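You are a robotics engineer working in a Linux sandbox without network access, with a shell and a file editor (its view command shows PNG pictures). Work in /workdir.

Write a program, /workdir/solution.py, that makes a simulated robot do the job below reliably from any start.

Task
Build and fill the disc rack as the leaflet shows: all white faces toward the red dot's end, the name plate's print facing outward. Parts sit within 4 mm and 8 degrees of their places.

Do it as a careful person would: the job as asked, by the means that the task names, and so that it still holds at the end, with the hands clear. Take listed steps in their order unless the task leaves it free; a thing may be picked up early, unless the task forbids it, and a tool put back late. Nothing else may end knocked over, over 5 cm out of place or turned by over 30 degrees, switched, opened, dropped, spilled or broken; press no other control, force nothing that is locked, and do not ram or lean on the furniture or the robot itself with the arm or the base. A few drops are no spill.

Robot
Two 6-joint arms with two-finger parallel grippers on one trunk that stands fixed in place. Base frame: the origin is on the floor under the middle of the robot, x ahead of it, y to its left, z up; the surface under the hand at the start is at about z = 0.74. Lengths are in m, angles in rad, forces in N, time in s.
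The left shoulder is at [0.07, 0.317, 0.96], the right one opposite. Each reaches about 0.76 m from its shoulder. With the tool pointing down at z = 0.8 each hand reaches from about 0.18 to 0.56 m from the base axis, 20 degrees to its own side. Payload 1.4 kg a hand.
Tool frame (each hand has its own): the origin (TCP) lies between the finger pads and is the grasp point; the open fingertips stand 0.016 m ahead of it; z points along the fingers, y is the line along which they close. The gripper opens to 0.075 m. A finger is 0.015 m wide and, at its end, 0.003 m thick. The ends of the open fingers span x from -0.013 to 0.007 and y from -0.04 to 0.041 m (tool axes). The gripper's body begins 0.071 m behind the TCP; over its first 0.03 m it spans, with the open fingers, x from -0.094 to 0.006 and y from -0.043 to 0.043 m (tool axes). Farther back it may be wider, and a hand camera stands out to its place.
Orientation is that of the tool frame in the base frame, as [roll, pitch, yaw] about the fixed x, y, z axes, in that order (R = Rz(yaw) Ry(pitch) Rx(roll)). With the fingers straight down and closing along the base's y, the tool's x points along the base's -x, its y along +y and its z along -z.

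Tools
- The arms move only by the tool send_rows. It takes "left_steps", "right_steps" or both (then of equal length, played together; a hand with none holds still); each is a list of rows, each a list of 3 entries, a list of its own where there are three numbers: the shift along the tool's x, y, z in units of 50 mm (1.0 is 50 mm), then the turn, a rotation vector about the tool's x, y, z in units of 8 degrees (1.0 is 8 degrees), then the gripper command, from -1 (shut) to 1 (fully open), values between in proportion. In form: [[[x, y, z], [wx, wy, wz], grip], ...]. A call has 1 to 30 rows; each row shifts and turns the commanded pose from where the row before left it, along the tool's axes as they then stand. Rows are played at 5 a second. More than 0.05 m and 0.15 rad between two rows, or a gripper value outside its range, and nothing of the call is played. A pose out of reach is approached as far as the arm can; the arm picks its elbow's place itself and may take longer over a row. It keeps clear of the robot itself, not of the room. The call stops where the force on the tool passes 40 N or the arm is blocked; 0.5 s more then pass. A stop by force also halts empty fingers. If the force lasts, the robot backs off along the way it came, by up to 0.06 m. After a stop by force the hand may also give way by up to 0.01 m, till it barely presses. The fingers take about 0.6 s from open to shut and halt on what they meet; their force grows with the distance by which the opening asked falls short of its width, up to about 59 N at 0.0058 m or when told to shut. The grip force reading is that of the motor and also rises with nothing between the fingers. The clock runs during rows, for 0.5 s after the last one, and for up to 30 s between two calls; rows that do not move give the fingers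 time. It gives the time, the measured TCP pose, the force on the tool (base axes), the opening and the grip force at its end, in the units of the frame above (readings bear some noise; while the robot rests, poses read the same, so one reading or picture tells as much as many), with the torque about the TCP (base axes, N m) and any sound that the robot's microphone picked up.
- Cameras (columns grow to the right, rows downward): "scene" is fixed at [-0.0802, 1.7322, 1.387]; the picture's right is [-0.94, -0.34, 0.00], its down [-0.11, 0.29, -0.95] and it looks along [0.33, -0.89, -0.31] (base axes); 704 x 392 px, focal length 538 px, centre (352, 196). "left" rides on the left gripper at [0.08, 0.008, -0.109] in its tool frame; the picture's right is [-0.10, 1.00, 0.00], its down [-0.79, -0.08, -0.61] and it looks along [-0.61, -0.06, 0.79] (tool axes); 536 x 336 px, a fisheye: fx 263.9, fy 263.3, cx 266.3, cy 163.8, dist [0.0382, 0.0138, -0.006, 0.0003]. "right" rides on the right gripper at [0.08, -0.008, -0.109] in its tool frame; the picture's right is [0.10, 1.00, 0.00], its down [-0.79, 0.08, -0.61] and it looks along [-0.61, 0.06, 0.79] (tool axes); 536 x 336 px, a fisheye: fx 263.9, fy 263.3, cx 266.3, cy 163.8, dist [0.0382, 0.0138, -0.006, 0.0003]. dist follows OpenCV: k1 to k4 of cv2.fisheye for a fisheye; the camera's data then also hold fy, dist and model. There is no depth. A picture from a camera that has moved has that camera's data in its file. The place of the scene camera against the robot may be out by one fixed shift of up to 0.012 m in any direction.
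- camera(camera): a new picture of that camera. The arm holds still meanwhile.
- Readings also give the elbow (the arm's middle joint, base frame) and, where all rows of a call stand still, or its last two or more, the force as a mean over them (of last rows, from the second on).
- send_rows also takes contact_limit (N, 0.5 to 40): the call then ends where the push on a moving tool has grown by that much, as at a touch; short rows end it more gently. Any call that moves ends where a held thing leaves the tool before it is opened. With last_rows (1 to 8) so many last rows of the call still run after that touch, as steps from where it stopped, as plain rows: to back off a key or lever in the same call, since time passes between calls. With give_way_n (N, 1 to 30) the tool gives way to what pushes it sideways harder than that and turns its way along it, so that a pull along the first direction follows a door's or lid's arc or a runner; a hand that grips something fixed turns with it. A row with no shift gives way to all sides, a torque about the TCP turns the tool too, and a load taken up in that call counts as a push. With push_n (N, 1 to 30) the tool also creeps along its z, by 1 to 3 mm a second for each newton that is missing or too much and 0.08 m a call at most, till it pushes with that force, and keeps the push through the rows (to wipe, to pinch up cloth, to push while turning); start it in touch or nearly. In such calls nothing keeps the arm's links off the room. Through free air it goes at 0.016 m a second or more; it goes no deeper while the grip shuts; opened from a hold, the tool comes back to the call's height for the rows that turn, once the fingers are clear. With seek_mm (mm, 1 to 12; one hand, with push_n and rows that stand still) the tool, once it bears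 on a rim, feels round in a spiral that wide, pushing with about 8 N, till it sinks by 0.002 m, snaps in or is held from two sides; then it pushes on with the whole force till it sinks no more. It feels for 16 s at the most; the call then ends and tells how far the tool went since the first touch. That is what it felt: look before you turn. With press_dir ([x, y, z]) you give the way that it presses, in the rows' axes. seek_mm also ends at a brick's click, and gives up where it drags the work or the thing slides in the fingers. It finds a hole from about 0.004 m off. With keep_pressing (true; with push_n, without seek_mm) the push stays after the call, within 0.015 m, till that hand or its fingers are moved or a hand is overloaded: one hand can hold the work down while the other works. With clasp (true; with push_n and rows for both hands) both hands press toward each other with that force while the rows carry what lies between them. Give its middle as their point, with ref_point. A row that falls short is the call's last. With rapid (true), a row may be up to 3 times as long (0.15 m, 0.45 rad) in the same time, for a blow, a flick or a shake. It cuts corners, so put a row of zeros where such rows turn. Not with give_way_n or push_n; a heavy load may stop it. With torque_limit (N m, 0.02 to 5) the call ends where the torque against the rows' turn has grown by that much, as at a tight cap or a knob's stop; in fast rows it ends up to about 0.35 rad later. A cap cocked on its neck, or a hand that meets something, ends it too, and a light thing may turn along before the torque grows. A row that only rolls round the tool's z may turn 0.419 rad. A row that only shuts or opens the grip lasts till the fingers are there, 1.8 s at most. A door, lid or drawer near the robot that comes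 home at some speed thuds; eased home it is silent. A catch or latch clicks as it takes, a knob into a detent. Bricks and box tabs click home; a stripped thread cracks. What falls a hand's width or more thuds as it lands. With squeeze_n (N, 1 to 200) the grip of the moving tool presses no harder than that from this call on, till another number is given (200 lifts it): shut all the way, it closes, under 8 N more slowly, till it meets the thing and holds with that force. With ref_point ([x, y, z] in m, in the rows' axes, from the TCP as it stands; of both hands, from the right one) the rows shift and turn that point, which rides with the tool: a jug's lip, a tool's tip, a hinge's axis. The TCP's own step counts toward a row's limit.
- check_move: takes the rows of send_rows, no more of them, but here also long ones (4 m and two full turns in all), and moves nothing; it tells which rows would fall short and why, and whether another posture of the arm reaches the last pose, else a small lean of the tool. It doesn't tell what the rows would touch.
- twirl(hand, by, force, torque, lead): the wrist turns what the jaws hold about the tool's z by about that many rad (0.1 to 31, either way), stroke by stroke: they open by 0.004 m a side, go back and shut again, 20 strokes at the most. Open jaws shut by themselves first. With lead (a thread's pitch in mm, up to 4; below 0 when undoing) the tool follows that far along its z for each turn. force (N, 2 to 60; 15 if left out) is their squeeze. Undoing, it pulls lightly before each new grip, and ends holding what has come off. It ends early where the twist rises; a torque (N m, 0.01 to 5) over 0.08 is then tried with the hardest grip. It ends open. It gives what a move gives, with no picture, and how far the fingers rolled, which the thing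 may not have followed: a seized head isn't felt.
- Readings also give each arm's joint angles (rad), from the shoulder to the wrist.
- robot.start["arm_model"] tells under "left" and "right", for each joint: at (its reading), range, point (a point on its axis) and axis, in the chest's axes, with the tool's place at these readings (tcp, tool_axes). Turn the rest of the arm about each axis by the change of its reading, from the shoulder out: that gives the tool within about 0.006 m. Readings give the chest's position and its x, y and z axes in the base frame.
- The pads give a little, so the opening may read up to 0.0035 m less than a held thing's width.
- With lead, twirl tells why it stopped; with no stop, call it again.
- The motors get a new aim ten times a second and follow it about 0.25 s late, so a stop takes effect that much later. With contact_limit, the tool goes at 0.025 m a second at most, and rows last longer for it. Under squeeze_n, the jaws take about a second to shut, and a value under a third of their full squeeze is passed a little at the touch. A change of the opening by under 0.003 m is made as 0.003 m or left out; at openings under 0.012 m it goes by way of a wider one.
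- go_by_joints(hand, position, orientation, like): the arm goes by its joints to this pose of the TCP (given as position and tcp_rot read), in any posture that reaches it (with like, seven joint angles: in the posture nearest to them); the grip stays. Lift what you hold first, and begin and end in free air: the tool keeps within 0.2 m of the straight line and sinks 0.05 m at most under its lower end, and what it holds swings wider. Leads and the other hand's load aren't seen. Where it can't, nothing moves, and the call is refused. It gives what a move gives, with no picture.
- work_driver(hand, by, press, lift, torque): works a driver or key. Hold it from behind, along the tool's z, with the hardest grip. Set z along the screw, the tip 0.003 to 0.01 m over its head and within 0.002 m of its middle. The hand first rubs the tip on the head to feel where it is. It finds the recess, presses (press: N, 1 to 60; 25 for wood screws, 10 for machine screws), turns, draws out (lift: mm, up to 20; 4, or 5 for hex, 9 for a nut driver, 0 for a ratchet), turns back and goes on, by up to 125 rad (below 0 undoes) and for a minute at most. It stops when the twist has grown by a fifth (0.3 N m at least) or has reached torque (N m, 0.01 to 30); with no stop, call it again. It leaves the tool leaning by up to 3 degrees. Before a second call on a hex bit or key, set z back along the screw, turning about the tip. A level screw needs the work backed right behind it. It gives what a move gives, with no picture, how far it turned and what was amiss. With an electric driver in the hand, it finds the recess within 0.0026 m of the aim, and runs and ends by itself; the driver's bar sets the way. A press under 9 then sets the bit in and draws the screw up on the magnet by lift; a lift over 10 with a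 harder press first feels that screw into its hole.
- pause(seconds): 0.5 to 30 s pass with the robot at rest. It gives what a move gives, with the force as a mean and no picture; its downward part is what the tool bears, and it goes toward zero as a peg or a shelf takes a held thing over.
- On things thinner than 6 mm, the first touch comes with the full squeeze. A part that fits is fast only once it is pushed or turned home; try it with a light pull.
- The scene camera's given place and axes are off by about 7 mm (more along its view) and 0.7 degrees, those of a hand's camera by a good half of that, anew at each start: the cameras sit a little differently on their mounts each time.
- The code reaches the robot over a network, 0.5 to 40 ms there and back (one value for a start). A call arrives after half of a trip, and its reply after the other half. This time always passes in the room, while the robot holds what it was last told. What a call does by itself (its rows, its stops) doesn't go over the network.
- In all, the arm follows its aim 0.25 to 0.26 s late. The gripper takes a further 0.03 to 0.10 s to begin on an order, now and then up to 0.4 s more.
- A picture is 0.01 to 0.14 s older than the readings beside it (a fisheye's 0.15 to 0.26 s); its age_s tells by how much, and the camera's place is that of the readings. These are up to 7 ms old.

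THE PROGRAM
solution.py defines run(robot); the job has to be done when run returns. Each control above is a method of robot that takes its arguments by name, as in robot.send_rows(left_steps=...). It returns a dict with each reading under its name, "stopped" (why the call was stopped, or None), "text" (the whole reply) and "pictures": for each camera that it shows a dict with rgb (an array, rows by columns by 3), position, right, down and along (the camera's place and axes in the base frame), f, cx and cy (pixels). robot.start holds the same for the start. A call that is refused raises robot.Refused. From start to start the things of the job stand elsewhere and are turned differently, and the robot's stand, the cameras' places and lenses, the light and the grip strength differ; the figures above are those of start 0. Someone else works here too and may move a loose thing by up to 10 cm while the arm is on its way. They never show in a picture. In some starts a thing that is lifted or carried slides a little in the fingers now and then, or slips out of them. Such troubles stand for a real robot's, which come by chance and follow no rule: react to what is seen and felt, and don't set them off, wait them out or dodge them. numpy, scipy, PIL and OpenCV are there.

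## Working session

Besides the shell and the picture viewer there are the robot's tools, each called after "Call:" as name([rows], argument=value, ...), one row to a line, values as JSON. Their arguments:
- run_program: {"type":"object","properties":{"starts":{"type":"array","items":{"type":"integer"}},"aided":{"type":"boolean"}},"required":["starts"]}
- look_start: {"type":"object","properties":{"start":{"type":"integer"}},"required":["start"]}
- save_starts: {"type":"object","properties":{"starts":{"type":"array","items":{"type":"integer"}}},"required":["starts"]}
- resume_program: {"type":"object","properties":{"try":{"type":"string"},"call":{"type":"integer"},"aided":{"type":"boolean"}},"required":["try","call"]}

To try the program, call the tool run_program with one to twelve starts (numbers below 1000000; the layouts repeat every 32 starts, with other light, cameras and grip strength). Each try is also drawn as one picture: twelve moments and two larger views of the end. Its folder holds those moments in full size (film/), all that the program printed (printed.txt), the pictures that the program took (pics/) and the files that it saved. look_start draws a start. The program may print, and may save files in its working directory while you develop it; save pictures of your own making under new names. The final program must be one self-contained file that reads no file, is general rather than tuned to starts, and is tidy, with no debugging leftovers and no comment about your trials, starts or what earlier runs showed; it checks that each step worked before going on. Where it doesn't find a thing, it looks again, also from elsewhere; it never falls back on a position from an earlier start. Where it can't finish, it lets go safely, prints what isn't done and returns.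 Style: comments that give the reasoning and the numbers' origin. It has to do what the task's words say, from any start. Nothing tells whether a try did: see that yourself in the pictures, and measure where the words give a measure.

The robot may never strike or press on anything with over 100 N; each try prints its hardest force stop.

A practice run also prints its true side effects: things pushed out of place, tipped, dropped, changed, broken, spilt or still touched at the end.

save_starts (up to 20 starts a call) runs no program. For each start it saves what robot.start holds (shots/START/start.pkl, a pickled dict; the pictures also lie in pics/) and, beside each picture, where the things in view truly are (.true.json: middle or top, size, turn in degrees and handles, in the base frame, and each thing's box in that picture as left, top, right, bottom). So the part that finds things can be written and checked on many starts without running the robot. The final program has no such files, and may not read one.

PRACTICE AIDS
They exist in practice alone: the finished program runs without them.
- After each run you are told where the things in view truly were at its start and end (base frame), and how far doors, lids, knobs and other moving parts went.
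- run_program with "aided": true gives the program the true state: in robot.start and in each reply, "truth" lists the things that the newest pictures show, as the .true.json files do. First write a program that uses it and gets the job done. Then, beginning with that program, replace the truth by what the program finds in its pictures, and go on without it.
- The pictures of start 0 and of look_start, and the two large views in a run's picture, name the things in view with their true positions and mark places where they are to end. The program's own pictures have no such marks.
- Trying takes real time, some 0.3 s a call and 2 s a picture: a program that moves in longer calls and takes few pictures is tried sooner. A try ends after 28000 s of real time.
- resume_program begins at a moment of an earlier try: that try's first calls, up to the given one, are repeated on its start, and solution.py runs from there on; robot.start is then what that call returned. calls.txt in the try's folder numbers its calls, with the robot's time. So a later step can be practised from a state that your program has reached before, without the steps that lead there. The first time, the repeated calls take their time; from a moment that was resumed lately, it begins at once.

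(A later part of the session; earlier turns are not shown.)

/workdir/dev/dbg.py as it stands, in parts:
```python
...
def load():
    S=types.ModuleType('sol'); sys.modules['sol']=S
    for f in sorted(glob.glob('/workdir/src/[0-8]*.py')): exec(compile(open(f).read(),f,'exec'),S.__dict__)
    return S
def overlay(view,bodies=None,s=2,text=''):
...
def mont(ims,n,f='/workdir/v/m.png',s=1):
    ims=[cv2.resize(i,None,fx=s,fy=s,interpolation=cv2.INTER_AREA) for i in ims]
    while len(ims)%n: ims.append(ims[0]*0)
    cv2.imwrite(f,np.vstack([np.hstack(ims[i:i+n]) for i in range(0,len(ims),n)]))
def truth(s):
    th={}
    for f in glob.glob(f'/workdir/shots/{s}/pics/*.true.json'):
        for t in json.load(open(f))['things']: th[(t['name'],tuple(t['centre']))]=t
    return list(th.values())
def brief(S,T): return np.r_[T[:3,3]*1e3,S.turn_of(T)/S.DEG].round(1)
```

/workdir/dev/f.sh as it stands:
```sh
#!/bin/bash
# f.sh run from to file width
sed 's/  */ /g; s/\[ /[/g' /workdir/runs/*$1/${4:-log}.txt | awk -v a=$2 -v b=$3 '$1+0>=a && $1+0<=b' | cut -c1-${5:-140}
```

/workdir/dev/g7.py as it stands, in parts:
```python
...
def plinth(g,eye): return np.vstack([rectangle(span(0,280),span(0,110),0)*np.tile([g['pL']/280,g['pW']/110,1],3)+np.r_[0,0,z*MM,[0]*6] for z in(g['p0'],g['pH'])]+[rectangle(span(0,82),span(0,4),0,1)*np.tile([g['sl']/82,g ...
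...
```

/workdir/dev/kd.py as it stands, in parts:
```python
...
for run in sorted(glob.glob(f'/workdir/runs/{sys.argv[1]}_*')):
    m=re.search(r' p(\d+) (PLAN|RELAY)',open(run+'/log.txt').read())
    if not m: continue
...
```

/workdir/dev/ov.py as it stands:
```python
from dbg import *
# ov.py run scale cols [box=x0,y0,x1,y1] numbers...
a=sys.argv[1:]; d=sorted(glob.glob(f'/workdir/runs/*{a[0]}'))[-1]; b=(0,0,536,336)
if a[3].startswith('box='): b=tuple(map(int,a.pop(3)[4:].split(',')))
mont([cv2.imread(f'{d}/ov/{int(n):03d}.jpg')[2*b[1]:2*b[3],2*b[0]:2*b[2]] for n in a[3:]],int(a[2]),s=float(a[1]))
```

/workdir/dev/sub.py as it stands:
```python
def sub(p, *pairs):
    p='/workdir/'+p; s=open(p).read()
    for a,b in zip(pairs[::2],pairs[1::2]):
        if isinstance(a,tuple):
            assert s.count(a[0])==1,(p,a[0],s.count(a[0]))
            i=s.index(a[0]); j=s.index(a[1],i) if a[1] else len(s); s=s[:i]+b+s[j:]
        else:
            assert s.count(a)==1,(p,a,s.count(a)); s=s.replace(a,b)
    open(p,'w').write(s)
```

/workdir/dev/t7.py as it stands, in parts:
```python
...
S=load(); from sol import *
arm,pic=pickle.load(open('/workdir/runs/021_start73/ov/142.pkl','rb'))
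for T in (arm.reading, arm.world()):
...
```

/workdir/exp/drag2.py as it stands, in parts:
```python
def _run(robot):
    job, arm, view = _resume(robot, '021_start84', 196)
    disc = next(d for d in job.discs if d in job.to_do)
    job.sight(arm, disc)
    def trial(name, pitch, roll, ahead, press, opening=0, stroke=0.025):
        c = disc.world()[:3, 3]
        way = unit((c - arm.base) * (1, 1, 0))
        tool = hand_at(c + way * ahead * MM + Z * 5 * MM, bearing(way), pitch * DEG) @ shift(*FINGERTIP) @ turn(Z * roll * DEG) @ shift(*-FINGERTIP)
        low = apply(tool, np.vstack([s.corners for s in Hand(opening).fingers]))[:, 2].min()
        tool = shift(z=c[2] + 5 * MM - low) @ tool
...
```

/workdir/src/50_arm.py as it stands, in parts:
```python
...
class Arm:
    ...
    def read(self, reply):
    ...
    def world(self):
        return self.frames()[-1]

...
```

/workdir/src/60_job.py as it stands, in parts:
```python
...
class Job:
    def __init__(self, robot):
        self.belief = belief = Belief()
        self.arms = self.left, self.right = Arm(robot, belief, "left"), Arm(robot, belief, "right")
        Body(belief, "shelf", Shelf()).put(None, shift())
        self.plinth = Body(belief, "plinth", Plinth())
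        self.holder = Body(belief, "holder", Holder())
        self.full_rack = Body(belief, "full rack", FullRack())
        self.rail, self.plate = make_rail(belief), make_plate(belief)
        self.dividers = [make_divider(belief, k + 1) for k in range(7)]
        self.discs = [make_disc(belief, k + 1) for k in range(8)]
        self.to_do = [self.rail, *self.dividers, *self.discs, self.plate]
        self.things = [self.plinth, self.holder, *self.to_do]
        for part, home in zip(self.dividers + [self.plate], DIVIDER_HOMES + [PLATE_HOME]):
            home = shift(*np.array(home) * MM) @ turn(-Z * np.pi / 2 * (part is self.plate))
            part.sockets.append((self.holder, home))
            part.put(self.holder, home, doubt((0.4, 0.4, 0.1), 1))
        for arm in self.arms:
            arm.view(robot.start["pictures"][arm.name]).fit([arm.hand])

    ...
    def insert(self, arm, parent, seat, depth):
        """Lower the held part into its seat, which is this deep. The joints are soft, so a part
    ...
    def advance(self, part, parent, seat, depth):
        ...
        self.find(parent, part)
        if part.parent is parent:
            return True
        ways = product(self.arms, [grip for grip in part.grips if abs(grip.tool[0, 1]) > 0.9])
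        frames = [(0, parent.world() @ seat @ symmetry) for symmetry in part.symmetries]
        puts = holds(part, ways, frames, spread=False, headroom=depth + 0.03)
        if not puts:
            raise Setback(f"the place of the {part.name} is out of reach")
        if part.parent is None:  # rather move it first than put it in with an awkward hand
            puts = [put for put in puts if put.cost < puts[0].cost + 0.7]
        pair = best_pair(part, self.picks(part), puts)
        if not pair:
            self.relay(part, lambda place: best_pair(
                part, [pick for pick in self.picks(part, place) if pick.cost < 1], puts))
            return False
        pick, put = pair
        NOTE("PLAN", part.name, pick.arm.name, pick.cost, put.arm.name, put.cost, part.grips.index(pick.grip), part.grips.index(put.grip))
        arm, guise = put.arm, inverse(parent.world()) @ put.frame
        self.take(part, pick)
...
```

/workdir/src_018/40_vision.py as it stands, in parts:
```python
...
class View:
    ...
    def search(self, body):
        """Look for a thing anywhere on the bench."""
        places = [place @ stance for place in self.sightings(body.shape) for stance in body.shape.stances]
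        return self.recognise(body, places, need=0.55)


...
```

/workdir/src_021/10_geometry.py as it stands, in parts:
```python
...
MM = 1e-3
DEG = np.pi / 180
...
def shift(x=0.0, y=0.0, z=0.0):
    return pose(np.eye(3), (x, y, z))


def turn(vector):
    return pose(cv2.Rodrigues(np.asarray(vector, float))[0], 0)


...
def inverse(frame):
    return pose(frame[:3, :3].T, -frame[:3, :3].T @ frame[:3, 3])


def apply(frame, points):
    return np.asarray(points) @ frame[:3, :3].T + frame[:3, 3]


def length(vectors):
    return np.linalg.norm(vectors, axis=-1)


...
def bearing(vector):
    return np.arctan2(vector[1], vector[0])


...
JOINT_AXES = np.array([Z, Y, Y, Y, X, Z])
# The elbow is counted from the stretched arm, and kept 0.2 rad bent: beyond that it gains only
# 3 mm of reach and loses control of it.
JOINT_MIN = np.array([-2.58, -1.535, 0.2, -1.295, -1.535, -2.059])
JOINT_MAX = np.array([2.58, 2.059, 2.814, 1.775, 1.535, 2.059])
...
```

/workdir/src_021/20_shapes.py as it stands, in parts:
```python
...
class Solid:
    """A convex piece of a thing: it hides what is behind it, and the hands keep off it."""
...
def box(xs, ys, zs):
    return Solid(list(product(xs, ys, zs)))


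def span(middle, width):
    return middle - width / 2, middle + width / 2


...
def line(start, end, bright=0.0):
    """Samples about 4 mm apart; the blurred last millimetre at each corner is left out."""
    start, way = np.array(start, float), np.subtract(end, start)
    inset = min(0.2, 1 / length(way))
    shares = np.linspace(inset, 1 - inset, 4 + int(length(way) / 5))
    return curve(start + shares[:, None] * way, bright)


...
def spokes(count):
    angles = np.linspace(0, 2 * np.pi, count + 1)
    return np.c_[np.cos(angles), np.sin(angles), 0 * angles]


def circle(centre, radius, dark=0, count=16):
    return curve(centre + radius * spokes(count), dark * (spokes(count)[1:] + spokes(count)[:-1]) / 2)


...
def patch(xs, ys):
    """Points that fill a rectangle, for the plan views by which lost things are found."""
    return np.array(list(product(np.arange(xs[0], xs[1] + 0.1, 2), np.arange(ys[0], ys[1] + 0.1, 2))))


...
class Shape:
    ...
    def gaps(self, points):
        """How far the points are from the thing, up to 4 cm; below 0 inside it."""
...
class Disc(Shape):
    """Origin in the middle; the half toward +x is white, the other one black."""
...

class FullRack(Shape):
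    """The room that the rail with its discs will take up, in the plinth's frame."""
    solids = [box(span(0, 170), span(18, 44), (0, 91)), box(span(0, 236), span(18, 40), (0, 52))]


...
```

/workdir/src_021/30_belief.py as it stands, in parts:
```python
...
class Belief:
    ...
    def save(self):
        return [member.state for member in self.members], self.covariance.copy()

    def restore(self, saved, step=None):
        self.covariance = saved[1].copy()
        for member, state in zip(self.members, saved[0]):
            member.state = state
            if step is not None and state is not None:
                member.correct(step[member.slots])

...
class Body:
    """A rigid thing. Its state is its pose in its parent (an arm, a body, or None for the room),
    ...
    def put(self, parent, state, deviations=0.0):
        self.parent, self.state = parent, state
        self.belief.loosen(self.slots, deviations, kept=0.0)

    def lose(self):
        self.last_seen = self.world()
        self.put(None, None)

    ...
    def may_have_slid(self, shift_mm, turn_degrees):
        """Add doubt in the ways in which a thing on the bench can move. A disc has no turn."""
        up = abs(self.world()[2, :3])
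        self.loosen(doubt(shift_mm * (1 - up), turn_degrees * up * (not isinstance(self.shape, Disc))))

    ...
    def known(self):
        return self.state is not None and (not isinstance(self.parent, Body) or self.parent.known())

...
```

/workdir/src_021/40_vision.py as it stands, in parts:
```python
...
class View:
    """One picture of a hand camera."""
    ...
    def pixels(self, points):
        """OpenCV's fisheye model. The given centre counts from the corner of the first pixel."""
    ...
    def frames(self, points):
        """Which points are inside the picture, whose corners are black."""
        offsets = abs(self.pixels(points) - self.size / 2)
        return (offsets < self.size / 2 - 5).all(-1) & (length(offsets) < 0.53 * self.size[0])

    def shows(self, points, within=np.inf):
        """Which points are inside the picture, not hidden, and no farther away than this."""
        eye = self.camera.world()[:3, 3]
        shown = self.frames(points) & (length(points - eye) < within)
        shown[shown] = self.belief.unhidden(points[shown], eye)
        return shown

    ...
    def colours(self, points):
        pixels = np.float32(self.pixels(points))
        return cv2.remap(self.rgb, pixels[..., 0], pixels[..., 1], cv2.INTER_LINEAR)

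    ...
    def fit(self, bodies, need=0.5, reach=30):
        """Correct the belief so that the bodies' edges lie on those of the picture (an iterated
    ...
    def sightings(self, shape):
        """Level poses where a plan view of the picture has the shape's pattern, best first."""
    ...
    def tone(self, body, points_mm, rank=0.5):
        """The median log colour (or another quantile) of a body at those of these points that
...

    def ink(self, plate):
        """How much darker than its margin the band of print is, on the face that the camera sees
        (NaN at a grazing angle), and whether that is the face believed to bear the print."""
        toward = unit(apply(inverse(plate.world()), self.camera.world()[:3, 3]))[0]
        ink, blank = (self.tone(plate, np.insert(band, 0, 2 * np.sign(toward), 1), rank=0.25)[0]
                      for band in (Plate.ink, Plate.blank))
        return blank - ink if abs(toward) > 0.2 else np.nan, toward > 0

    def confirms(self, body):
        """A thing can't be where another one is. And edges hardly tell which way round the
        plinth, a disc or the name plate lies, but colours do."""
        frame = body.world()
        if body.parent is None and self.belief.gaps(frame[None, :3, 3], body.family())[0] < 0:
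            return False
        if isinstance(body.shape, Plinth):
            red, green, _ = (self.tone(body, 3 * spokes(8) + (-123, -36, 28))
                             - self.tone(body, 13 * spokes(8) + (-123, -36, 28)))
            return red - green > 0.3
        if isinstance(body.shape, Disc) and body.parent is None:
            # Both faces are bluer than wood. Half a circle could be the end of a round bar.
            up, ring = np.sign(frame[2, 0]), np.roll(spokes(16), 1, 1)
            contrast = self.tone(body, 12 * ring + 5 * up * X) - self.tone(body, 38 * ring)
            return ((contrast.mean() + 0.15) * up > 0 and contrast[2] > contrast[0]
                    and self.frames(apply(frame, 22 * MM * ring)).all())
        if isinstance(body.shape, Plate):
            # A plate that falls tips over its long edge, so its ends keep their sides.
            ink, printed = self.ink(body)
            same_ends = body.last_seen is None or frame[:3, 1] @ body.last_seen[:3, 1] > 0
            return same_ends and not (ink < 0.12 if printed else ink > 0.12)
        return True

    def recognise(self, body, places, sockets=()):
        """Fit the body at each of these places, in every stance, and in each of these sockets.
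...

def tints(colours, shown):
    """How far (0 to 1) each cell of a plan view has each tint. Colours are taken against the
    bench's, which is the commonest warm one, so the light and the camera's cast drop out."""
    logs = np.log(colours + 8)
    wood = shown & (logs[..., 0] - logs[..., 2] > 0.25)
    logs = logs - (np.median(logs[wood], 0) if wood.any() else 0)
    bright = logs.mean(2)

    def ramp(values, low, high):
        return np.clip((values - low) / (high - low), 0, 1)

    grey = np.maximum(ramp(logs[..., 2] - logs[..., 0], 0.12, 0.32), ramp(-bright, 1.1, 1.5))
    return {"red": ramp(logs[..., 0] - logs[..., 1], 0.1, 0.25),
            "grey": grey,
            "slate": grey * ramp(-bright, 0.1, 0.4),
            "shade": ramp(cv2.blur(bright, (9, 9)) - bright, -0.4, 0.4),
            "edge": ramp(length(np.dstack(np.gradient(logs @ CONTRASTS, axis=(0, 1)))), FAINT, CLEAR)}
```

```bash
cd /workdir/dev && python - <<'EOF'
from sub import sub
sub('src/10_geometry.py', '''# The elbow is counted from the stretched arm, and kept 0.2 rad bent: beyond that it gains only
# 3 mm of reach and loses control of it.
JOINT_MIN = np.array([-2.58, -1.535, 0.2,''', '''# The elbow is counted from the stretched arm, and kept 0.45 rad bent. The rest would gain only
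# 13 mm of reach, and there the joints' friction reads as a force that can stop the arm in free air.
JOINT_MIN = np.array([-2.58, -1.535, 0.45,''')
sub('src/60_job.py', '''        if part.parent is None:  # rather move it first than put it in with an awkward hand
            puts = [put for put in puts if put.cost < puts[0].cost + 0.7]
''', '''        # Rather set the part down and grip it anew than put it in with an awkward hand.
        puts = [put for put in puts if put.cost < puts[0].cost + (1.5 if part.parent else 0.7)]
''')
EOF
./lg.sh 023_start105 'DRAG|dragged|SETBACK|GONE|RELAY|DROP' 130 | head -14; ./lg.sh 023_start114 'DRAG|dragged|GONE|RELAY|DROP|PULL' 130;  python - <<'EOF'
from dbg import *
S=load(); from sol import *
arm,pic=pickle.load(open('/workdir/runs/023_start104/ov/020.pkl','rb')); print([d.world()[:2,3].round(2).tolist() for d in arm.belief.job.discs])
EOF
python ov.py 023_start104 0.4 3 5 6 8 10 12 13
```

```text
== 023_start105
39s c19 p7 RELAY rail left 2.49 
337s c288 p100 DRAG disc no. 8 [0.17 -0.04] 
352s c294 p102 dragged [0.26 0.97 0. ] [-0.64 -0.3 -0.71] [-49.26 54.58 76.99 64.96 40.76 21.77] 0.52 [2.5 -3.4 -1.9] 
362s c299 p103 DRAG disc no. 8 [0.18 0.01] 
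380s c306 p105 dragged [0.87 0.5 0. ] [-0.7 -0.06 -0.71] [-49.04 62.92 61.34 88.74 33.41 46.73] 0.39 [0.6 -0.9 1.5] 
778s c609 p198 RELAY disc no. 6 left 0.35 
783s c612 p199 SETBACK the disc no. 6 is not where it was dis:0.00 dis:0.00
790s c618 p201 DRAG disc no. 6 [0.72 0.52] 
799s c622 p202 SETBACK the disc no. 6 is not where it was dis:0.00 dis:0.00
912s c703 p227 DROP name plate 0.06 [478.6 467.8 811.9 0.4 0.1 -165.9] 
915s c705 p227 SETBACK the name plate has slipped out of the fingers 
919s c708 p228 SETBACK the name plate is out of reach 
919s c708 p228 SETBACK the name plate is out of reach 
== 023_start114
69s c41 p13 RELAY disc no. 1 right 0.11 
100s c58 p17 RELAY disc no. 4 right 0.12 
120s c73 p20 RELAY rail left 0.15 
172s c115 p32 PULL [-0.12 0.2 ] 
576s c446 p142 DRAG disc no. 7 [0.21 -0.36] 
592s c453 p144 dragged [0.26 0.97 0. ] [-0.52 -0.24 -0.82] [-8.58 36.91 112.79 63.32 19.78 63.33] 0.35 [0.3 -0.8 -0.1] 
597s c457 p145 DRAG disc no. 7 [0.21 -0.31] 
611s c463 p147 dragged [0.5 0.87 0. ] [-0.56 -0.1 -0.82] [-5.55 38.54 109.67 67.87 9.94 79.13] 0.35 [-1.6 -1.3 0.1] 
617s c467 p148 DRAG disc no. 7 [0.23 -0.27] 
631s c473 p150 dragged [0.5 0.87 0. ] [-0.47 -0.33 -0.82] [11.69 41.48 102.74 71.63 13.81 72.18] 0.22 [-3.2 -1.1 3.3] 
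942s c704 p221 DROP name plate 0.76 [385.1 21.6 920.9 21.8 10.9 -4.8] 
[[0.39, -0.03], [0.32, 0.04], [0.4, -0.13], [0.51, -0.19], [0.63, -0.13], [0.48, -0.07], [0.75, -0.23], [0.34, -0.38]]
```

View /workdir/v/m.png

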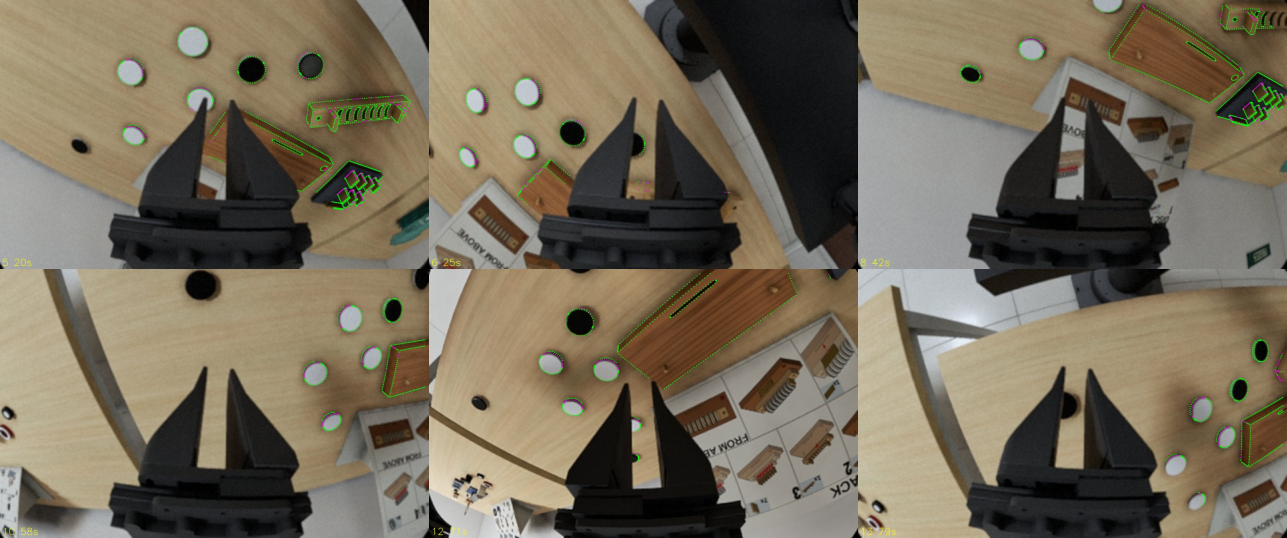

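```bash
cd /workdir/dev && python - <<'EOF'
from dbg import *
S=load(); from sol import *
last=None
for n in range(2,206):
    arm,pic=pickle.load(open(f'/workdir/runs/023_start105/ov/{n:03d}.pkl','rb'))
    if not hasattr(arm.belief,'job'): continue
    d=arm.belief.job.discs[5]
    s=d.world()[:3,3].round(2).tolist() if d.known() else None
    if (s is None)!=(last is None) or s and length(np.subtract(s,last))>.03: print(n-1,s, d.world()[2,0] if s else '')
    last=s
EOF
./f.sh 023_start105 775 830 log 100; python ov.py 023_start105 0.4 3 199 200 201 202 203 204
```

```text
5 [0.63, 0.47, 0.74] 1.0
199 None 
201 [0.72, 0.52, 0.74] 1.0
202 None 
775s c605 p197 C disc no. 4 [-1.14 -0.05 -29.06] [-0.33 -0.1 -0.22] [-1. 0.5 1.7] 0.85 pli:0.85 dis:
778s c609 p198 SEATED disc no. 4 0.81 pli:0.87
778s c609 p198 RELAY disc no. 6 left 0.35 
783s c612 p199 SETBACK the disc no. 6 is not where it was dis:0.00 dis:0.00
786s c615 p200 stock 1 discs lost lef:0.95 pli:0.00 hol:0.00 dis:0.00 dis:0.00 dis:0.00 dis:0.00 dis
790s c618 p201 stock 0 discs lost lef:0.95 pli:0.00 hol:0.00 dis:0.00 dis:0.00 dis:0.00 dis:0.00 dis
790s c618 p201 DRAG disc no. 6 [0.72 0.52] 
799s c622 p202 SETBACK the disc no. 6 is not where it was dis:0.00 dis:0.00
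802s c625 p203 stock 1 discs lost lef:0.98 pli:0.00 hol:0.00 dis:0.00
807s c628 p204 stock 1 discs lost lef:0.92 pli:0.00 hol:0.00 dis:0.00 dis:0.00 dis:0.00 dis:0.00 dis
811s c631 p205 stock 1 discs lost lef:0.95 pli:0.00 hol:0.00 dis:0.00 dis:0.00 dis:0.00 dis:0.00 dis
816s c634 p206 stock 1 discs lost lef:0.94 pli:0.87 hol:0.71 dis:0.00 dis:0.00 dis:0.00 dis:0.00 dis
821s c637 p207 stock 1 discs lost lef:0.94 pli:1.00 hol:0.00 dis:0.00 dis:0.00 dis:0.00 dis:0.00 dis
826s c640 p208 stock 1 discs lost lef:0.97 pli:0.84 hol:0.78 dis:0.00 dis:0.00 dis:0.00 dis:0.00 dis
```

View /workdir/v/m.png

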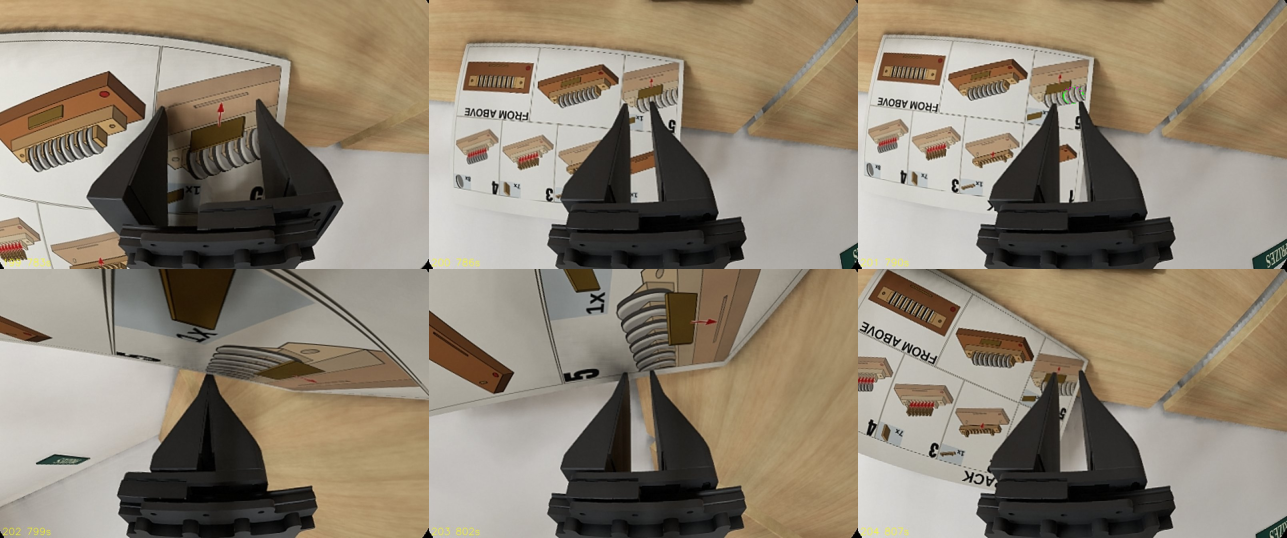

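```bash
cd /workdir/dev && python - <<'EOF'
from dbg import *
S=load(); from sol import *
for s in range(22):
    tr=truth(s); p=[t for t in tr if t['name']=='rack plinth'][0]; P=shift(*p['centre'][:2],.74)@turn(Z*p['yaw']*DEG)
    for t in tr:
        if t['name']=='leaflet':
            if s==0: print(t)
            print(s,t['centre'],t['yaw'],apply(inverse(P),t['centre']).round(3),(t['yaw']-p['yaw']+180)%360-180,end=' | ' if s%2==0 else '\n')
print({t['name'] for s in range(22) for t in truth(s)})
ims=[cv2.imread(f'/workdir/shots/{s}/pics/'+[f for f in os.listdir(f'/workdir/shots/{s}/pics') if 'scene.png' in f][0])[110:330,140:420] for s in (9,18,13)]
mont(ims,3,s=1.6)
EOF
```

```text
{'name plate', 'divider', 'show disc', 'rack rail', 'rack plinth'}
```

View /workdir/v/m.png

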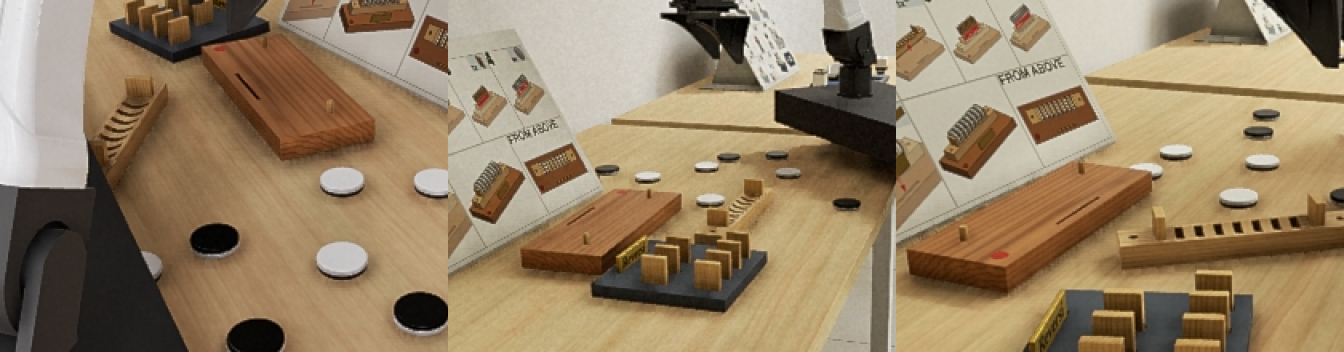

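```bash
cd /workdir/dev && cat > t9.py <<'EOF'
from dbg import *
from scipy.optimize import least_squares
S=load(); from sol import *
obs={200:[(468-429,43),(683-429,59),(441-429,208)],201:[(884-858,35),(1094-858,58),(854-858,198)],204:[(None),(1087-858,360-269),None]}
V={}
for n in obs:
    arm,pic=pickle.load(open(f'/workdir/runs/023_start105/ov/{n:03d}.pkl','rb')); V[n]=View(arm.camera,pic)
def res(p):
    x,y,yaw,W,H,a=p; F=shift(x,y,.74)@turn(Z*yaw)
    C=apply(F,[(W/2,0,0),(-W/2,0,0),(W/2,H*np.sin(a),H*np.cos(a))])
    return np.r_[np.concatenate([V[n].pixels(c)-np.array(o)/.8 for n in obs for c,o in zip(C,obs[n]) if o]),(H*np.cos(a)-.266)*500]
r=least_squares(res,[.6,.36,-115*DEG,.4,.3,.45]); print(r.x,r.fun)
ims=[cv2.imread('/workdir/runs/023_start105/ov/200.jpg'),cv2.imread('/workdir/runs/023_start104/ov/008.jpg')]; mont(ims,2,s=.65)
EOF
python t9.py
```

```text
[ 0.626  0.322 -1.636  0.425  0.309  0.469] [ -0.536   0.436  -2.143  13.564   3.387  -0.12   -0.43   -0.445  -3.475  12.547  -1.598  -3.285   5.805 -25.169   4.797]
```

View /workdir/v/m.png

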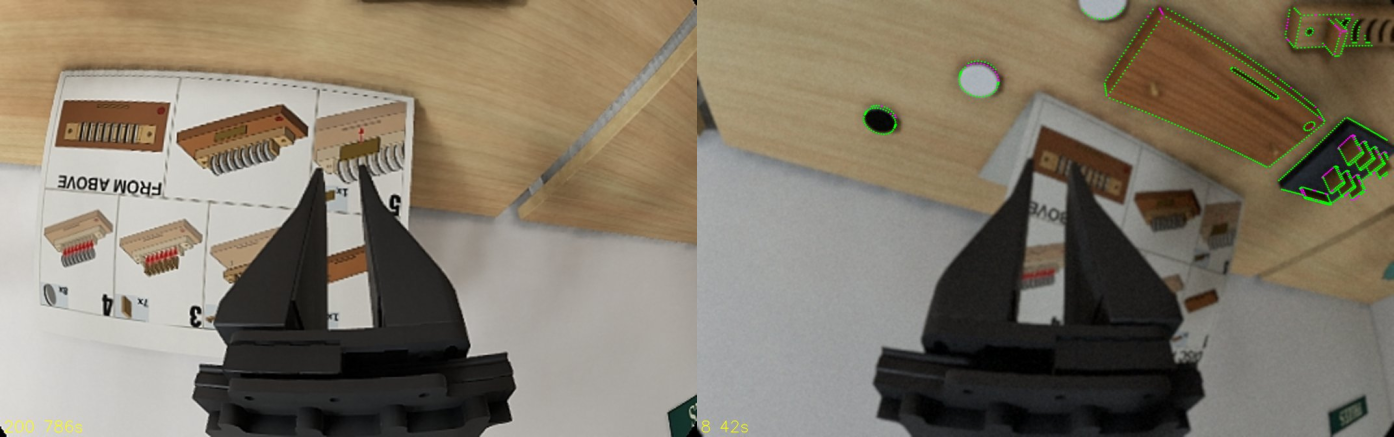

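```bash
cd /workdir/dev && cat > t9.py <<'EOF'
from dbg import *
from scipy.optimize import least_squares
S=load(); from sol import *
def V(r,n):
    arm,pic=pickle.load(open(f'/workdir/runs/{r}/ov/{n:03d}.pkl','rb')); return View(arm.camera,pic)
def onplane(v,F,u): return least_squares(lambda p:v.pixels(apply(F,(*p,0)))-u,[0,0]).x
v=V('023_start105',200)
for z in (.74,.75):
    a,b=(onplane(v,shift(.6,.3,z),np.array(u)/1.3)+(.6,.3) for u in((62,70),(414,97))); print(a,b,length(a-b),(a+b)/2,bearing(a-b)/DEG)
a,b=(onplane(v,shift(.6,.3,.742),np.array(u)/1.3)+(.6,.3) for u in((62,70),(414,97)))
for lean in (15,20,25,30,35):
    F=shift(*(a+b)/2,.742)@turn(Z*bearing(a-b))@turn(X*(90-lean)*DEG)
    print(lean,[onplane(v,F,np.array(u)/1.3).round(3).tolist() for u in((40,330),(41,305),(41,195),(409,225),(115,310),(180,78),(167,197),(318,90))])
v=V('023_start104',8)
a,b,c=(onplane(v,shift(.6,0,.742),np.array(u)/1.3)+(.6,0) for u in((338,92),(548,193),(282,176))); print(a,b,length(a-b),bearing(a-b)/DEG, apply(inverse(shift(*(a+b)/2,0)@turn(Z*bearing(a-b))),(*c,0)))
EOF
python t9.py
```

```text
[0.612 0.11 ] [0.614 0.53 ] 0.42046085364161295 [0.613 0.32 ] -90.3811019549368
[0.604 0.118] [0.607 0.526] 0.4070659899888505 [0.606 0.322] -90.38110195493782
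15 [[0.148, 0.28], [0.149, 0.257], [0.175, 0.153], [-0.193, 0.154], [0.07, 0.251], [0.052, 0.011], [0.036, 0.145], [-0.098, 0.011]]
20 [[0.166, 0.284], [0.166, 0.259], [0.185, 0.15], [-0.199, 0.151], [0.081, 0.252], [0.053, 0.01], [0.04, 0.142], [-0.098, 0.01]]
25 [[0.184, 0.291], [0.183, 0.263], [0.196, 0.148], [-0.204, 0.149], [0.091, 0.256], [0.053, 0.009], [0.044, 0.139], [-0.098, 0.01]]
30 [[0.204, 0.3], [0.201, 0.27], [0.206, 0.147], [-0.209, 0.148], [0.102, 0.262], [0.053, 0.009], [0.048, 0.138], [-0.098, 0.009]]
35 [[0.225, 0.312], [0.219, 0.279], [0.216, 0.147], [-0.214, 0.148], [0.113, 0.269], [0.054, 0.009], [0.052, 0.138], [-0.098, 0.009]]
[ 0.616 -0.074] [0.614 0.329] 0.4026596230163575 -89.7236345659681 [0.207 0.184 0.   ]
```

```bash
cd /workdir/dev && python - <<'EOF'
from sub import sub
sub('src/20_shapes.py', 'class FullRack(Shape):', '''class Leaflet(Shape):
    """An A3 sheet that leans back by 30 degrees on a flat foot, and faces the robot. The origin is
    the middle of its lower edge; only there does it stand out against the bench."""
    solids = [Solid([(x, y, z) for x in span(0, 420) for y, z in ((0, 0), (0, 5), (149, 262), (160, 0))]),
              box(span(0, 420), (0, 190), (0, 4))]
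    outline = np.vstack([line((-210, 0, 3), (210, 0, 3))] + [line((x, 0, 3), (x, 40, 72)) for x in span(0, 420)])
    tint, height, yaws = "grey", 3, range(-140, -39, 4)
    inside = patch(span(0, 412), (4, 14))
    beside = np.vstack([patch(span(x, 30), (-10, 20)) for x in (-240, 240)])
    outside = np.vstack([patch(span(0, 412), (-12, -8)), beside])
    stances = [shift()]


class FullRack(Shape):''')
sub('src/40_vision.py', '''    def ink(self, plate):''', '''    def wooden(self, body, points_mm):
        """Of those of these points around a body that show, the share that has a warm colour."""
        points = apply(body.world(), np.array(points_mm) * MM)
        shown = self.shows(points)
        return (warm(self.colours(points[None])[0]) & shown).sum() / max(shown.sum(), 1)

    def ink(self, plate):''',
('''        if isinstance(body.shape, Disc) and body.parent is None:''', '''        if isinstance(body.shape, Plate):'''),
'''        if isinstance(body.shape, Leaflet):  # the wall has a straight foot too, but no ends
            return all(self.wooden(body, np.insert(end, 2, 0, 1)) > 0.6 for end in np.split(Leaflet.beside, 2))
        if isinstance(body.shape, Disc) and body.parent is None:
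            # A face is plain, bluer than wood, and has wood around it, unlike the discs printed
            # on the leaflet. Half a circle could be the end of a round bar.
            up, ring = np.sign(frame[2, 0]), np.roll(spokes(16), 1, 1)
            face = np.vstack([7 * ring, 14 * ring]) + 5 * up * X
            contrast = self.tone(body, face, rank=0.5 - 0.35 * up) - self.tone(body, 38 * ring)
            return ((contrast.mean() + 0.15) * up > 0 and contrast[2] > contrast[0]
                    and self.wooden(body, 38 * ring) > 0.5 and self.frames(apply(frame, 22 * MM * ring)).all())
''',
'''def tints(colours, shown):''', '''def warm(colours):
    """Wood has a log ratio of red to blue of about 0.5; paper and paint stay under 0.15 in any cast."""
    return np.log((colours[..., 0] + 8) / (colours[..., 2] + 8)) > 0.25


def tints(colours, shown):''',
'wood = shown & (logs[..., 0] - logs[..., 2] > 0.25)', 'wood = shown & warm(colours)')
sub('src/60_job.py', '''        self.full_rack =''', '''        self.leaflet = Body(belief, "leaflet", Leaflet())
        self.full_rack =''', 'self.things = [self.plinth, self.holder, *self.to_do]', 'self.things = [self.leaflet, self.plinth, self.holder, *self.to_do]')
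EOF
cat > t10.py <<'EOF'
from dbg import *
import re
S=load(); from sol import *
ims=[]
for run in sorted(glob.glob('/workdir/runs/02[13]_*')):
    out=[]
    for m in list(re.finditer(r' p(\d+) stock',open(run+'/log.txt').read()))[:10]:
        n=int(m[1])
        if n>15: break
        arm,pic=pickle.load(open(f'{run}/ov/{n:03d}.pkl','rb')); job=arm.belief.job
        v=View(arm.camera,pic); v.fit([arm.hand]); L=Body(arm.belief,'leaflet',Leaflet())
        if job.plinth.known(): v.fit([job.plinth])
        s=v.recognise(L,v.sightings(L.shape))
        out.append('%d:%.2f(%d %d %d)'%(n,s,*brief(S,L.world())[[0,1,5]]) if s else '-')
        if s and len(out)-out.count('-')==1: ims.append(overlay(v,[L],text=run[-3:]))
    print(run[-3:],*out)
mont(ims[:12],4,s=.32)
EOF
python t10.py
```

```text
t50 - - - - - - - 10:0.84(697 -175 -136) - -
t67 - - - - - -
t68 - - - - 7:1.00(745 257 -89)
t70 3:1.00(638 191 -88) - - - - -
t71 3:0.97(649 198 -88) 4:1.00(651 182 -87) - -
t72 - - - - - 8:0.94(621 139 -92) - 10:0.99(619 147 -92) - 12:1.00(621 143 -92)
t73 3:0.99(534 265 -84) - 5:0.99(559 240 -81) - - -
t74 - - - - - - 9:1.00(630 193 -97) - 11:0.99(629 185 -97) -
t75 - 4:1.00(732 287 -88) - - - 8:0.89(733 240 -89)
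t77 - - - - - 8:0.94(762 76 -94)
t81 3:0.97(634 60 -86) 4:1.00(639 61 -88) - - 7:1.00(640 67 -88) - - - 11:0.97(639 66 -88) -
t84 3:0.98(694 217 -85) - - - - 8:1.00(732 181 -84)
104 - 4:1.00(619 132 -92) - - - 8:0.89(622 154 -92) - - 11:0.99(620 145 -92) 12:1.00(622 142 -92)
105 3:0.99(533 268 -84) - 5:0.98(556 240 -81) - -
114 - - - - - - - - 11:0.98(712 -158 -136) -
116 - - - - 7:1.00(735 175 -84)
t99 - - - - - 8:0.91(692 233 -89)
```

View /workdir/v/m.png

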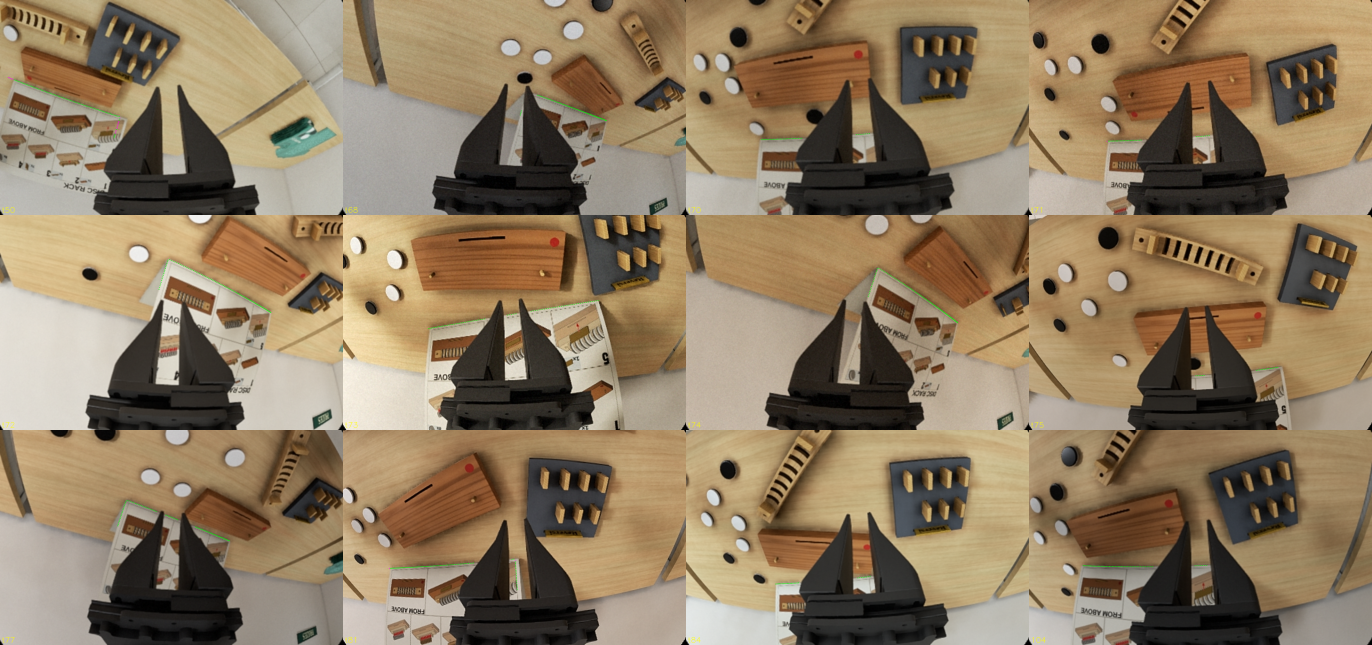

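```bash
cd /workdir/dev && python - <<'EOF'
from sub import sub
sub('src/40_vision.py', "all(self.wooden(body, np.insert(end, 2, 0, 1)) > 0.6 for end in np.split(Leaflet.beside, 2))", "self.wooden(body, np.insert(Leaflet.beside, 2, 0, 1)) > 0.7")
EOF
python t10.py | sed -E 's/:[01]\.[0-9]+//g' > /tmp/a & cat > t11.py <<'EOF'
from dbg import *
import re
S=load(); from sol import *
ims=[]; tp=[]
for run in sorted(glob.glob('/workdir/runs/02[13]_*')):
    log=open(run+'/log.txt').read(); first=int(re.search(r' p(\d+) (PLAN|RELAY)',log)[1])
    job=pickle.load(open(f'{run}/ov/{first+1:03d}.pkl','rb'))[0].belief.job
    P=np.array([d.world()[:2,3] for d in job.discs if d.known() and d.world()[1,3]<.4])
    for n in list(range(3,first+1))+[200,201,203,204]*('105' in run):
        arm,pic=pickle.load(open(f'{run}/ov/{n:03d}.pkl','rb')); job=arm.belief.job
        v=View(arm.camera,pic); v.fit([arm.hand])
        if job.plinth.known(): v.fit([job.plinth])
        for d in job.discs:
            if d.known() and d.parent is None: d.lose()
        d=job.discs[5]; sv=v.belief.save()
        for place in v.sightings(Disc):
            for st in Disc.stances:
                d.put(None,place@st); d.may_have_slid(40,10); s=v.fit([d],need=.6,reach=12)
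                if s:
                    F=d.world(); up,ring=np.sign(F[2,0]),np.roll(spokes(16),1,1)
                    c=v.tone(d,12*ring+5*up*X)-v.tone(d,38*ring)
                    old=(c.mean()+.15)*up>0 and c[2]>c[0] and v.frames(apply(F,22*MM*ring)).all() and v.belief.gaps(F[None,:3,3],[d])[0]>=0
                    new=v.confirms(d); true=length(P-F[:2,3]).min()<.06
                    face=np.vstack([7*ring,14*ring])+5*up*X; c=v.tone(d,face,rank=.5-.35*up)-v.tone(d,38*ring)
                    if true and new: tp.append((s,(c.mean()+.15)*up,c[2]-c[0],v.wooden(d,38*ring)))
                    if (old or new) and not(true and new): print(run[-3:],n,'true' if true else 'FALSE',old,new,'%.2f'%s,up,F[:2,3],c,'%.2f'%v.wooden(d,38*ring))
                v.belief.restore(sv)
print(len(tp)); print(np.quantile(tp,[0,.02,.1,.5],axis=0))
EOF
python t11.py; wait; cat /tmp/a
```

```text
t50 12 FALSE True False 0.68 1.0 [0.635 0.107] [-0.256 -0.225 -0.372] 0.36
t71 3 FALSE True True 0.69 -1.0 [ 0.344 -0.058] [-1.49  -1.337 -1.055] 1.00
t73 3 FALSE True False 0.65 1.0 [0.607 0.493] [-0.546 -0.562 -0.487] 0.59
t74 11 FALSE True False 0.61 1.0 [0.773 0.383] [-0.346 -0.352 -0.381] 0.71
105 5 FALSE True False 0.61 1.0 [0.625 0.473] [-0.664 -0.643 -0.572] 0.53
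105 200 FALSE True False 0.61 1.0 [0.72  0.533] [-0.535 -0.452 -0.26 ] 0.64
105 201 FALSE True False 0.65 1.0 [0.721 0.518] [-0.391 -0.382 -0.259] 0.33
105 201 FALSE True False 0.65 1.0 [0.738 0.494] [-0.445 -0.39  -0.302] 0.46
406
[[0.618 0.208 0.121 0.917]
 [0.636 0.39  0.212 1.   ]
 [0.686 0.434 0.293 1.   ]
 [0.903 0.561 0.446 1.   ]]
t50 - - 5(730 -147 -136) - - - - 10(697 -175 -136) - -
t67 - - - - 7(693 269 -88) 8(693 179 -89)
t68 - - - - 7(745 257 -89)
t70 3(638 191 -88) - 8(644 158 -93) - - -
t71 3(649 198 -88) 4(651 182 -87) - -
t72 3(704 59 -91) 4(619 130 -92) - - - 8(621 139 -92) 9(620 141 -92) 10(619 147 -92) - 12(621 143 -92)
t73 3(534 265 -84) - 5(559 240 -81) - - 8(556 247 -80)
t74 - - - - - - 9(630 193 -97) 10(629 195 -98) 11(629 185 -97) -
t75 - 4(732 287 -88) - - 7(735 301 -89) 8(733 240 -89)
t77 3(747 51 -93) - - - - 8(762 76 -94)
t81 3(634 60 -86) 4(639 61 -88) 5(641 64 -87) - 7(640 67 -88) - 9(641 67 -87) - 11(639 66 -88) -
t84 3(694 217 -85) - - - - 8(732 181 -84)
104 3(702 58 -91) 4(619 132 -92) - - - 8(622 154 -92) 9(621 141 -91) - 11(620 145 -92) 12(622 142 -92)
105 3(533 268 -84) - 5(556 240 -81) - -
114 - - 5(730 -146 -136) - - - - - 11(712 -158 -136) -
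116 - - - - 7(735 175 -84)
t99 - - - - 7(693 267 -88) 8(692 233 -89)
```

```bash
cd /workdir/dev && cat > t12.py <<'EOF'
from dbg import *
S=load(); from sol import *
ims=[]
for r,n in (('021_start67',7),('021_start67',8),('021_start75',8),('021_start72',3),('021_start50',10),('023_start99',8)):
    arm,pic=pickle.load(open(f'/workdir/runs/{r}/ov/{n:03d}.pkl','rb')); job=arm.belief.job
    v=View(arm.camera,pic); v.fit([arm.hand]); L=Body(arm.belief,'leaflet',Leaflet())
    if job.plinth.known(): v.fit([job.plinth])
    s=v.recognise(L,v.sightings(L.shape)); im=overlay(v,[L],text=r[-3:])
    for u in v.pixels(apply(L.world(),[(-.21,0,.003),(.21,0,.003)])): cv2.circle(im,tuple((2*u).astype(int)),10,(0,0,255),3)
    ims.append(im)
mont(ims,3,s=.4)
EOF
python t12.py
```

```text
(no output)
```

View /workdir/v/m.png

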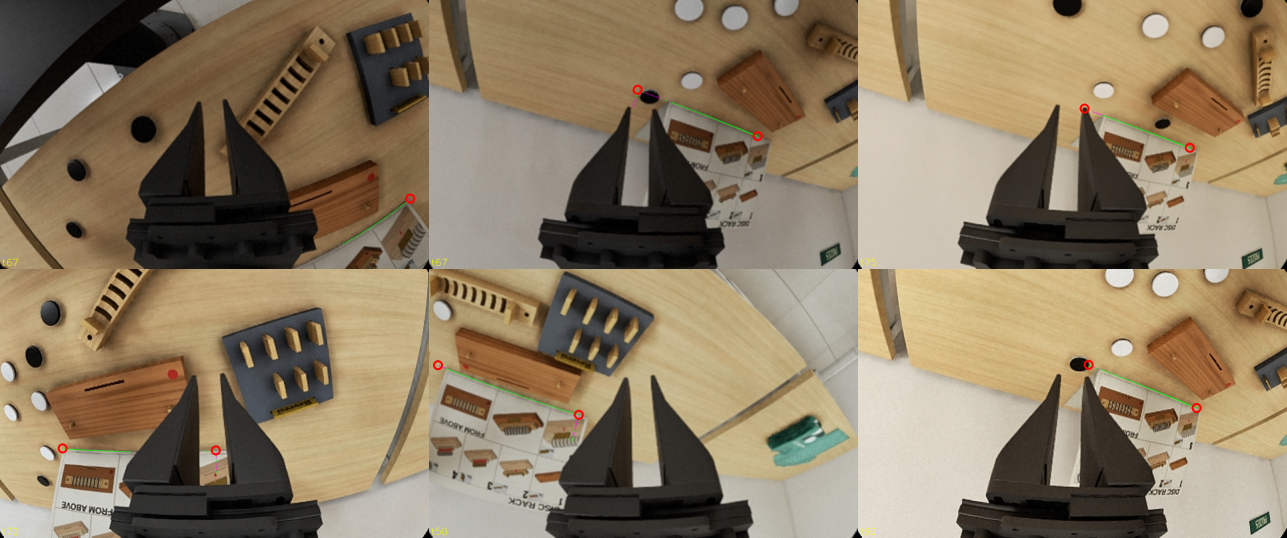

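```bash
cd /workdir/dev && cat > t13.py <<'EOF'
from dbg import *
S=load(); from sol import *
for r,n in (('021_start67',8),('021_start75',8),('021_start72',8),('021_start72',4),('021_start73',3),('021_start74',9),('021_start77',8),('021_start81',3),('021_start84',8),('023_start99',8),('023_start105',200),('023_start114',11)):
    arm,pic=pickle.load(open(f'/workdir/runs/{r}/ov/{n:03d}.pkl','rb')); job=arm.belief.job
    v=View(arm.camera,pic); v.fit([arm.hand]); L=Body(arm.belief,'leaflet',Leaflet())
    if job.plinth.known(): v.fit([job.plinth])
    else: v.recognise(job.plinth,v.sightings(Plinth))
    sv=v.belief.save(); out=[]
    for W in range(370,441,10):
        Leaflet.outline=np.vstack([line((-W/2, 0, 3), (W/2, 0, 3))] + 4*[line((x, 0, 3), (x, 40, 72)) for x in span(0, W)]); Leaflet.rivals=5; Leaflet.apart=25
        s=v.recognise(L,v.sightings(L.shape)); out.append('%.2f/%d'%(s,L.world()[1,3]*1e3) if s else '-'); v.belief.restore(sv)
    print(r[-3:],n,*out)
EOF
python t13.py
```

```text
t67 8 0.93/210 0.92/210 0.90/210 0.89/210 0.87/210 - - -
t75 8 0.89/237 0.89/237 0.90/237 0.90/237 0.90/237 0.89/240 0.67/252 0.92/273
t72 8 1.00/143 1.00/143 1.00/143 1.00/143 1.00/143 0.87/139 0.66/130 0.63/129
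t72 4 1.00/130 1.00/130 1.00/130 1.00/130 1.00/130 1.00/130 1.00/135 1.00/139
t73 3 1.00/241 1.00/241 1.00/241 1.00/241 1.00/241 1.00/241 1.00/233 0.80/224
t74 9 1.00/188 1.00/188 1.00/188 1.00/188 1.00/188 0.99/193 0.97/199 0.82/203
t77 8 1.00/73 1.00/73 1.00/73 1.00/73 1.00/73 0.65/88 0.78/99 0.70/75
t81 3 1.00/48 1.00/48 1.00/73 1.00/73 1.00/73 1.00/67 - -
t84 8 1.00/181 1.00/181 1.00/181 1.00/181 1.00/181 0.99/181 0.92/170 0.85/165
t99 8 0.93/210 0.91/210 0.90/210 0.89/210 0.87/210 0.87/233 0.87/239 0.90/244
105 200 1.00/307 1.00/307 1.00/307 1.00/307 1.00/332 0.99/332 1.00/315 0.75/325
114 11 1.00/-162 1.00/-162 1.00/-162 1.00/-144 0.99/-144 0.97/-144 0.98/-159 0.86/-146
```

```bash
cd /workdir/dev && python - <<'EOF'
from sub import sub
sub('src/20_shapes.py', '((0, 0), (0, 5), (149, 262), (160, 0))', '((0, 3), (149, 260), (160, 3))', 'box(span(0, 420), (0, 190), (0, 4))', 'box(span(0, 420), (0, 190), (0, 3))')
EOF
python t13.py
```

```text
t67 8 - 0.65/265 0.77/258 - 0.97/254 - - -
t75 8 0.79/214 0.60/289 0.76/292 0.94/283 0.97/289 0.67/241 0.67/252 0.92/273
t72 8 0.66/131 0.73/118 0.81/138 0.82/147 0.89/134 0.84/141 0.66/130 0.63/129
t72 4 - 1.00/108 1.00/116 1.00/120 1.00/125 1.00/130 1.00/135 1.00/139
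t73 3 0.77/263 0.78/249 0.85/246 0.87/249 0.98/236 1.00/238 1.00/233 0.80/224
t74 9 0.83/168 0.81/173 0.80/192 0.92/182 0.98/188 0.96/194 0.97/199 0.82/203
t77 8 0.70/69 0.69/74 0.67/74 0.81/80 0.89/70 0.70/68 0.78/99 0.70/75
t81 3 0.80/50 0.90/41 0.90/46 0.89/51 0.91/65 0.92/56 - -
t84 8 0.99/204 0.81/160 0.82/167 0.82/186 0.98/175 0.99/183 0.92/170 0.85/165
t99 8 0.76/234 0.62/213 0.66/218 0.67/224 0.72/229 0.71/233 0.87/239 0.90/244
105 200 0.84/302 0.85/323 0.87/327 0.98/316 1.00/320 1.00/317 1.00/315 0.75/325
114 11 0.71/-172 0.76/-164 0.76/-162 0.85/-143 0.96/-153 0.98/-152 0.98/-159 0.86/-146
```

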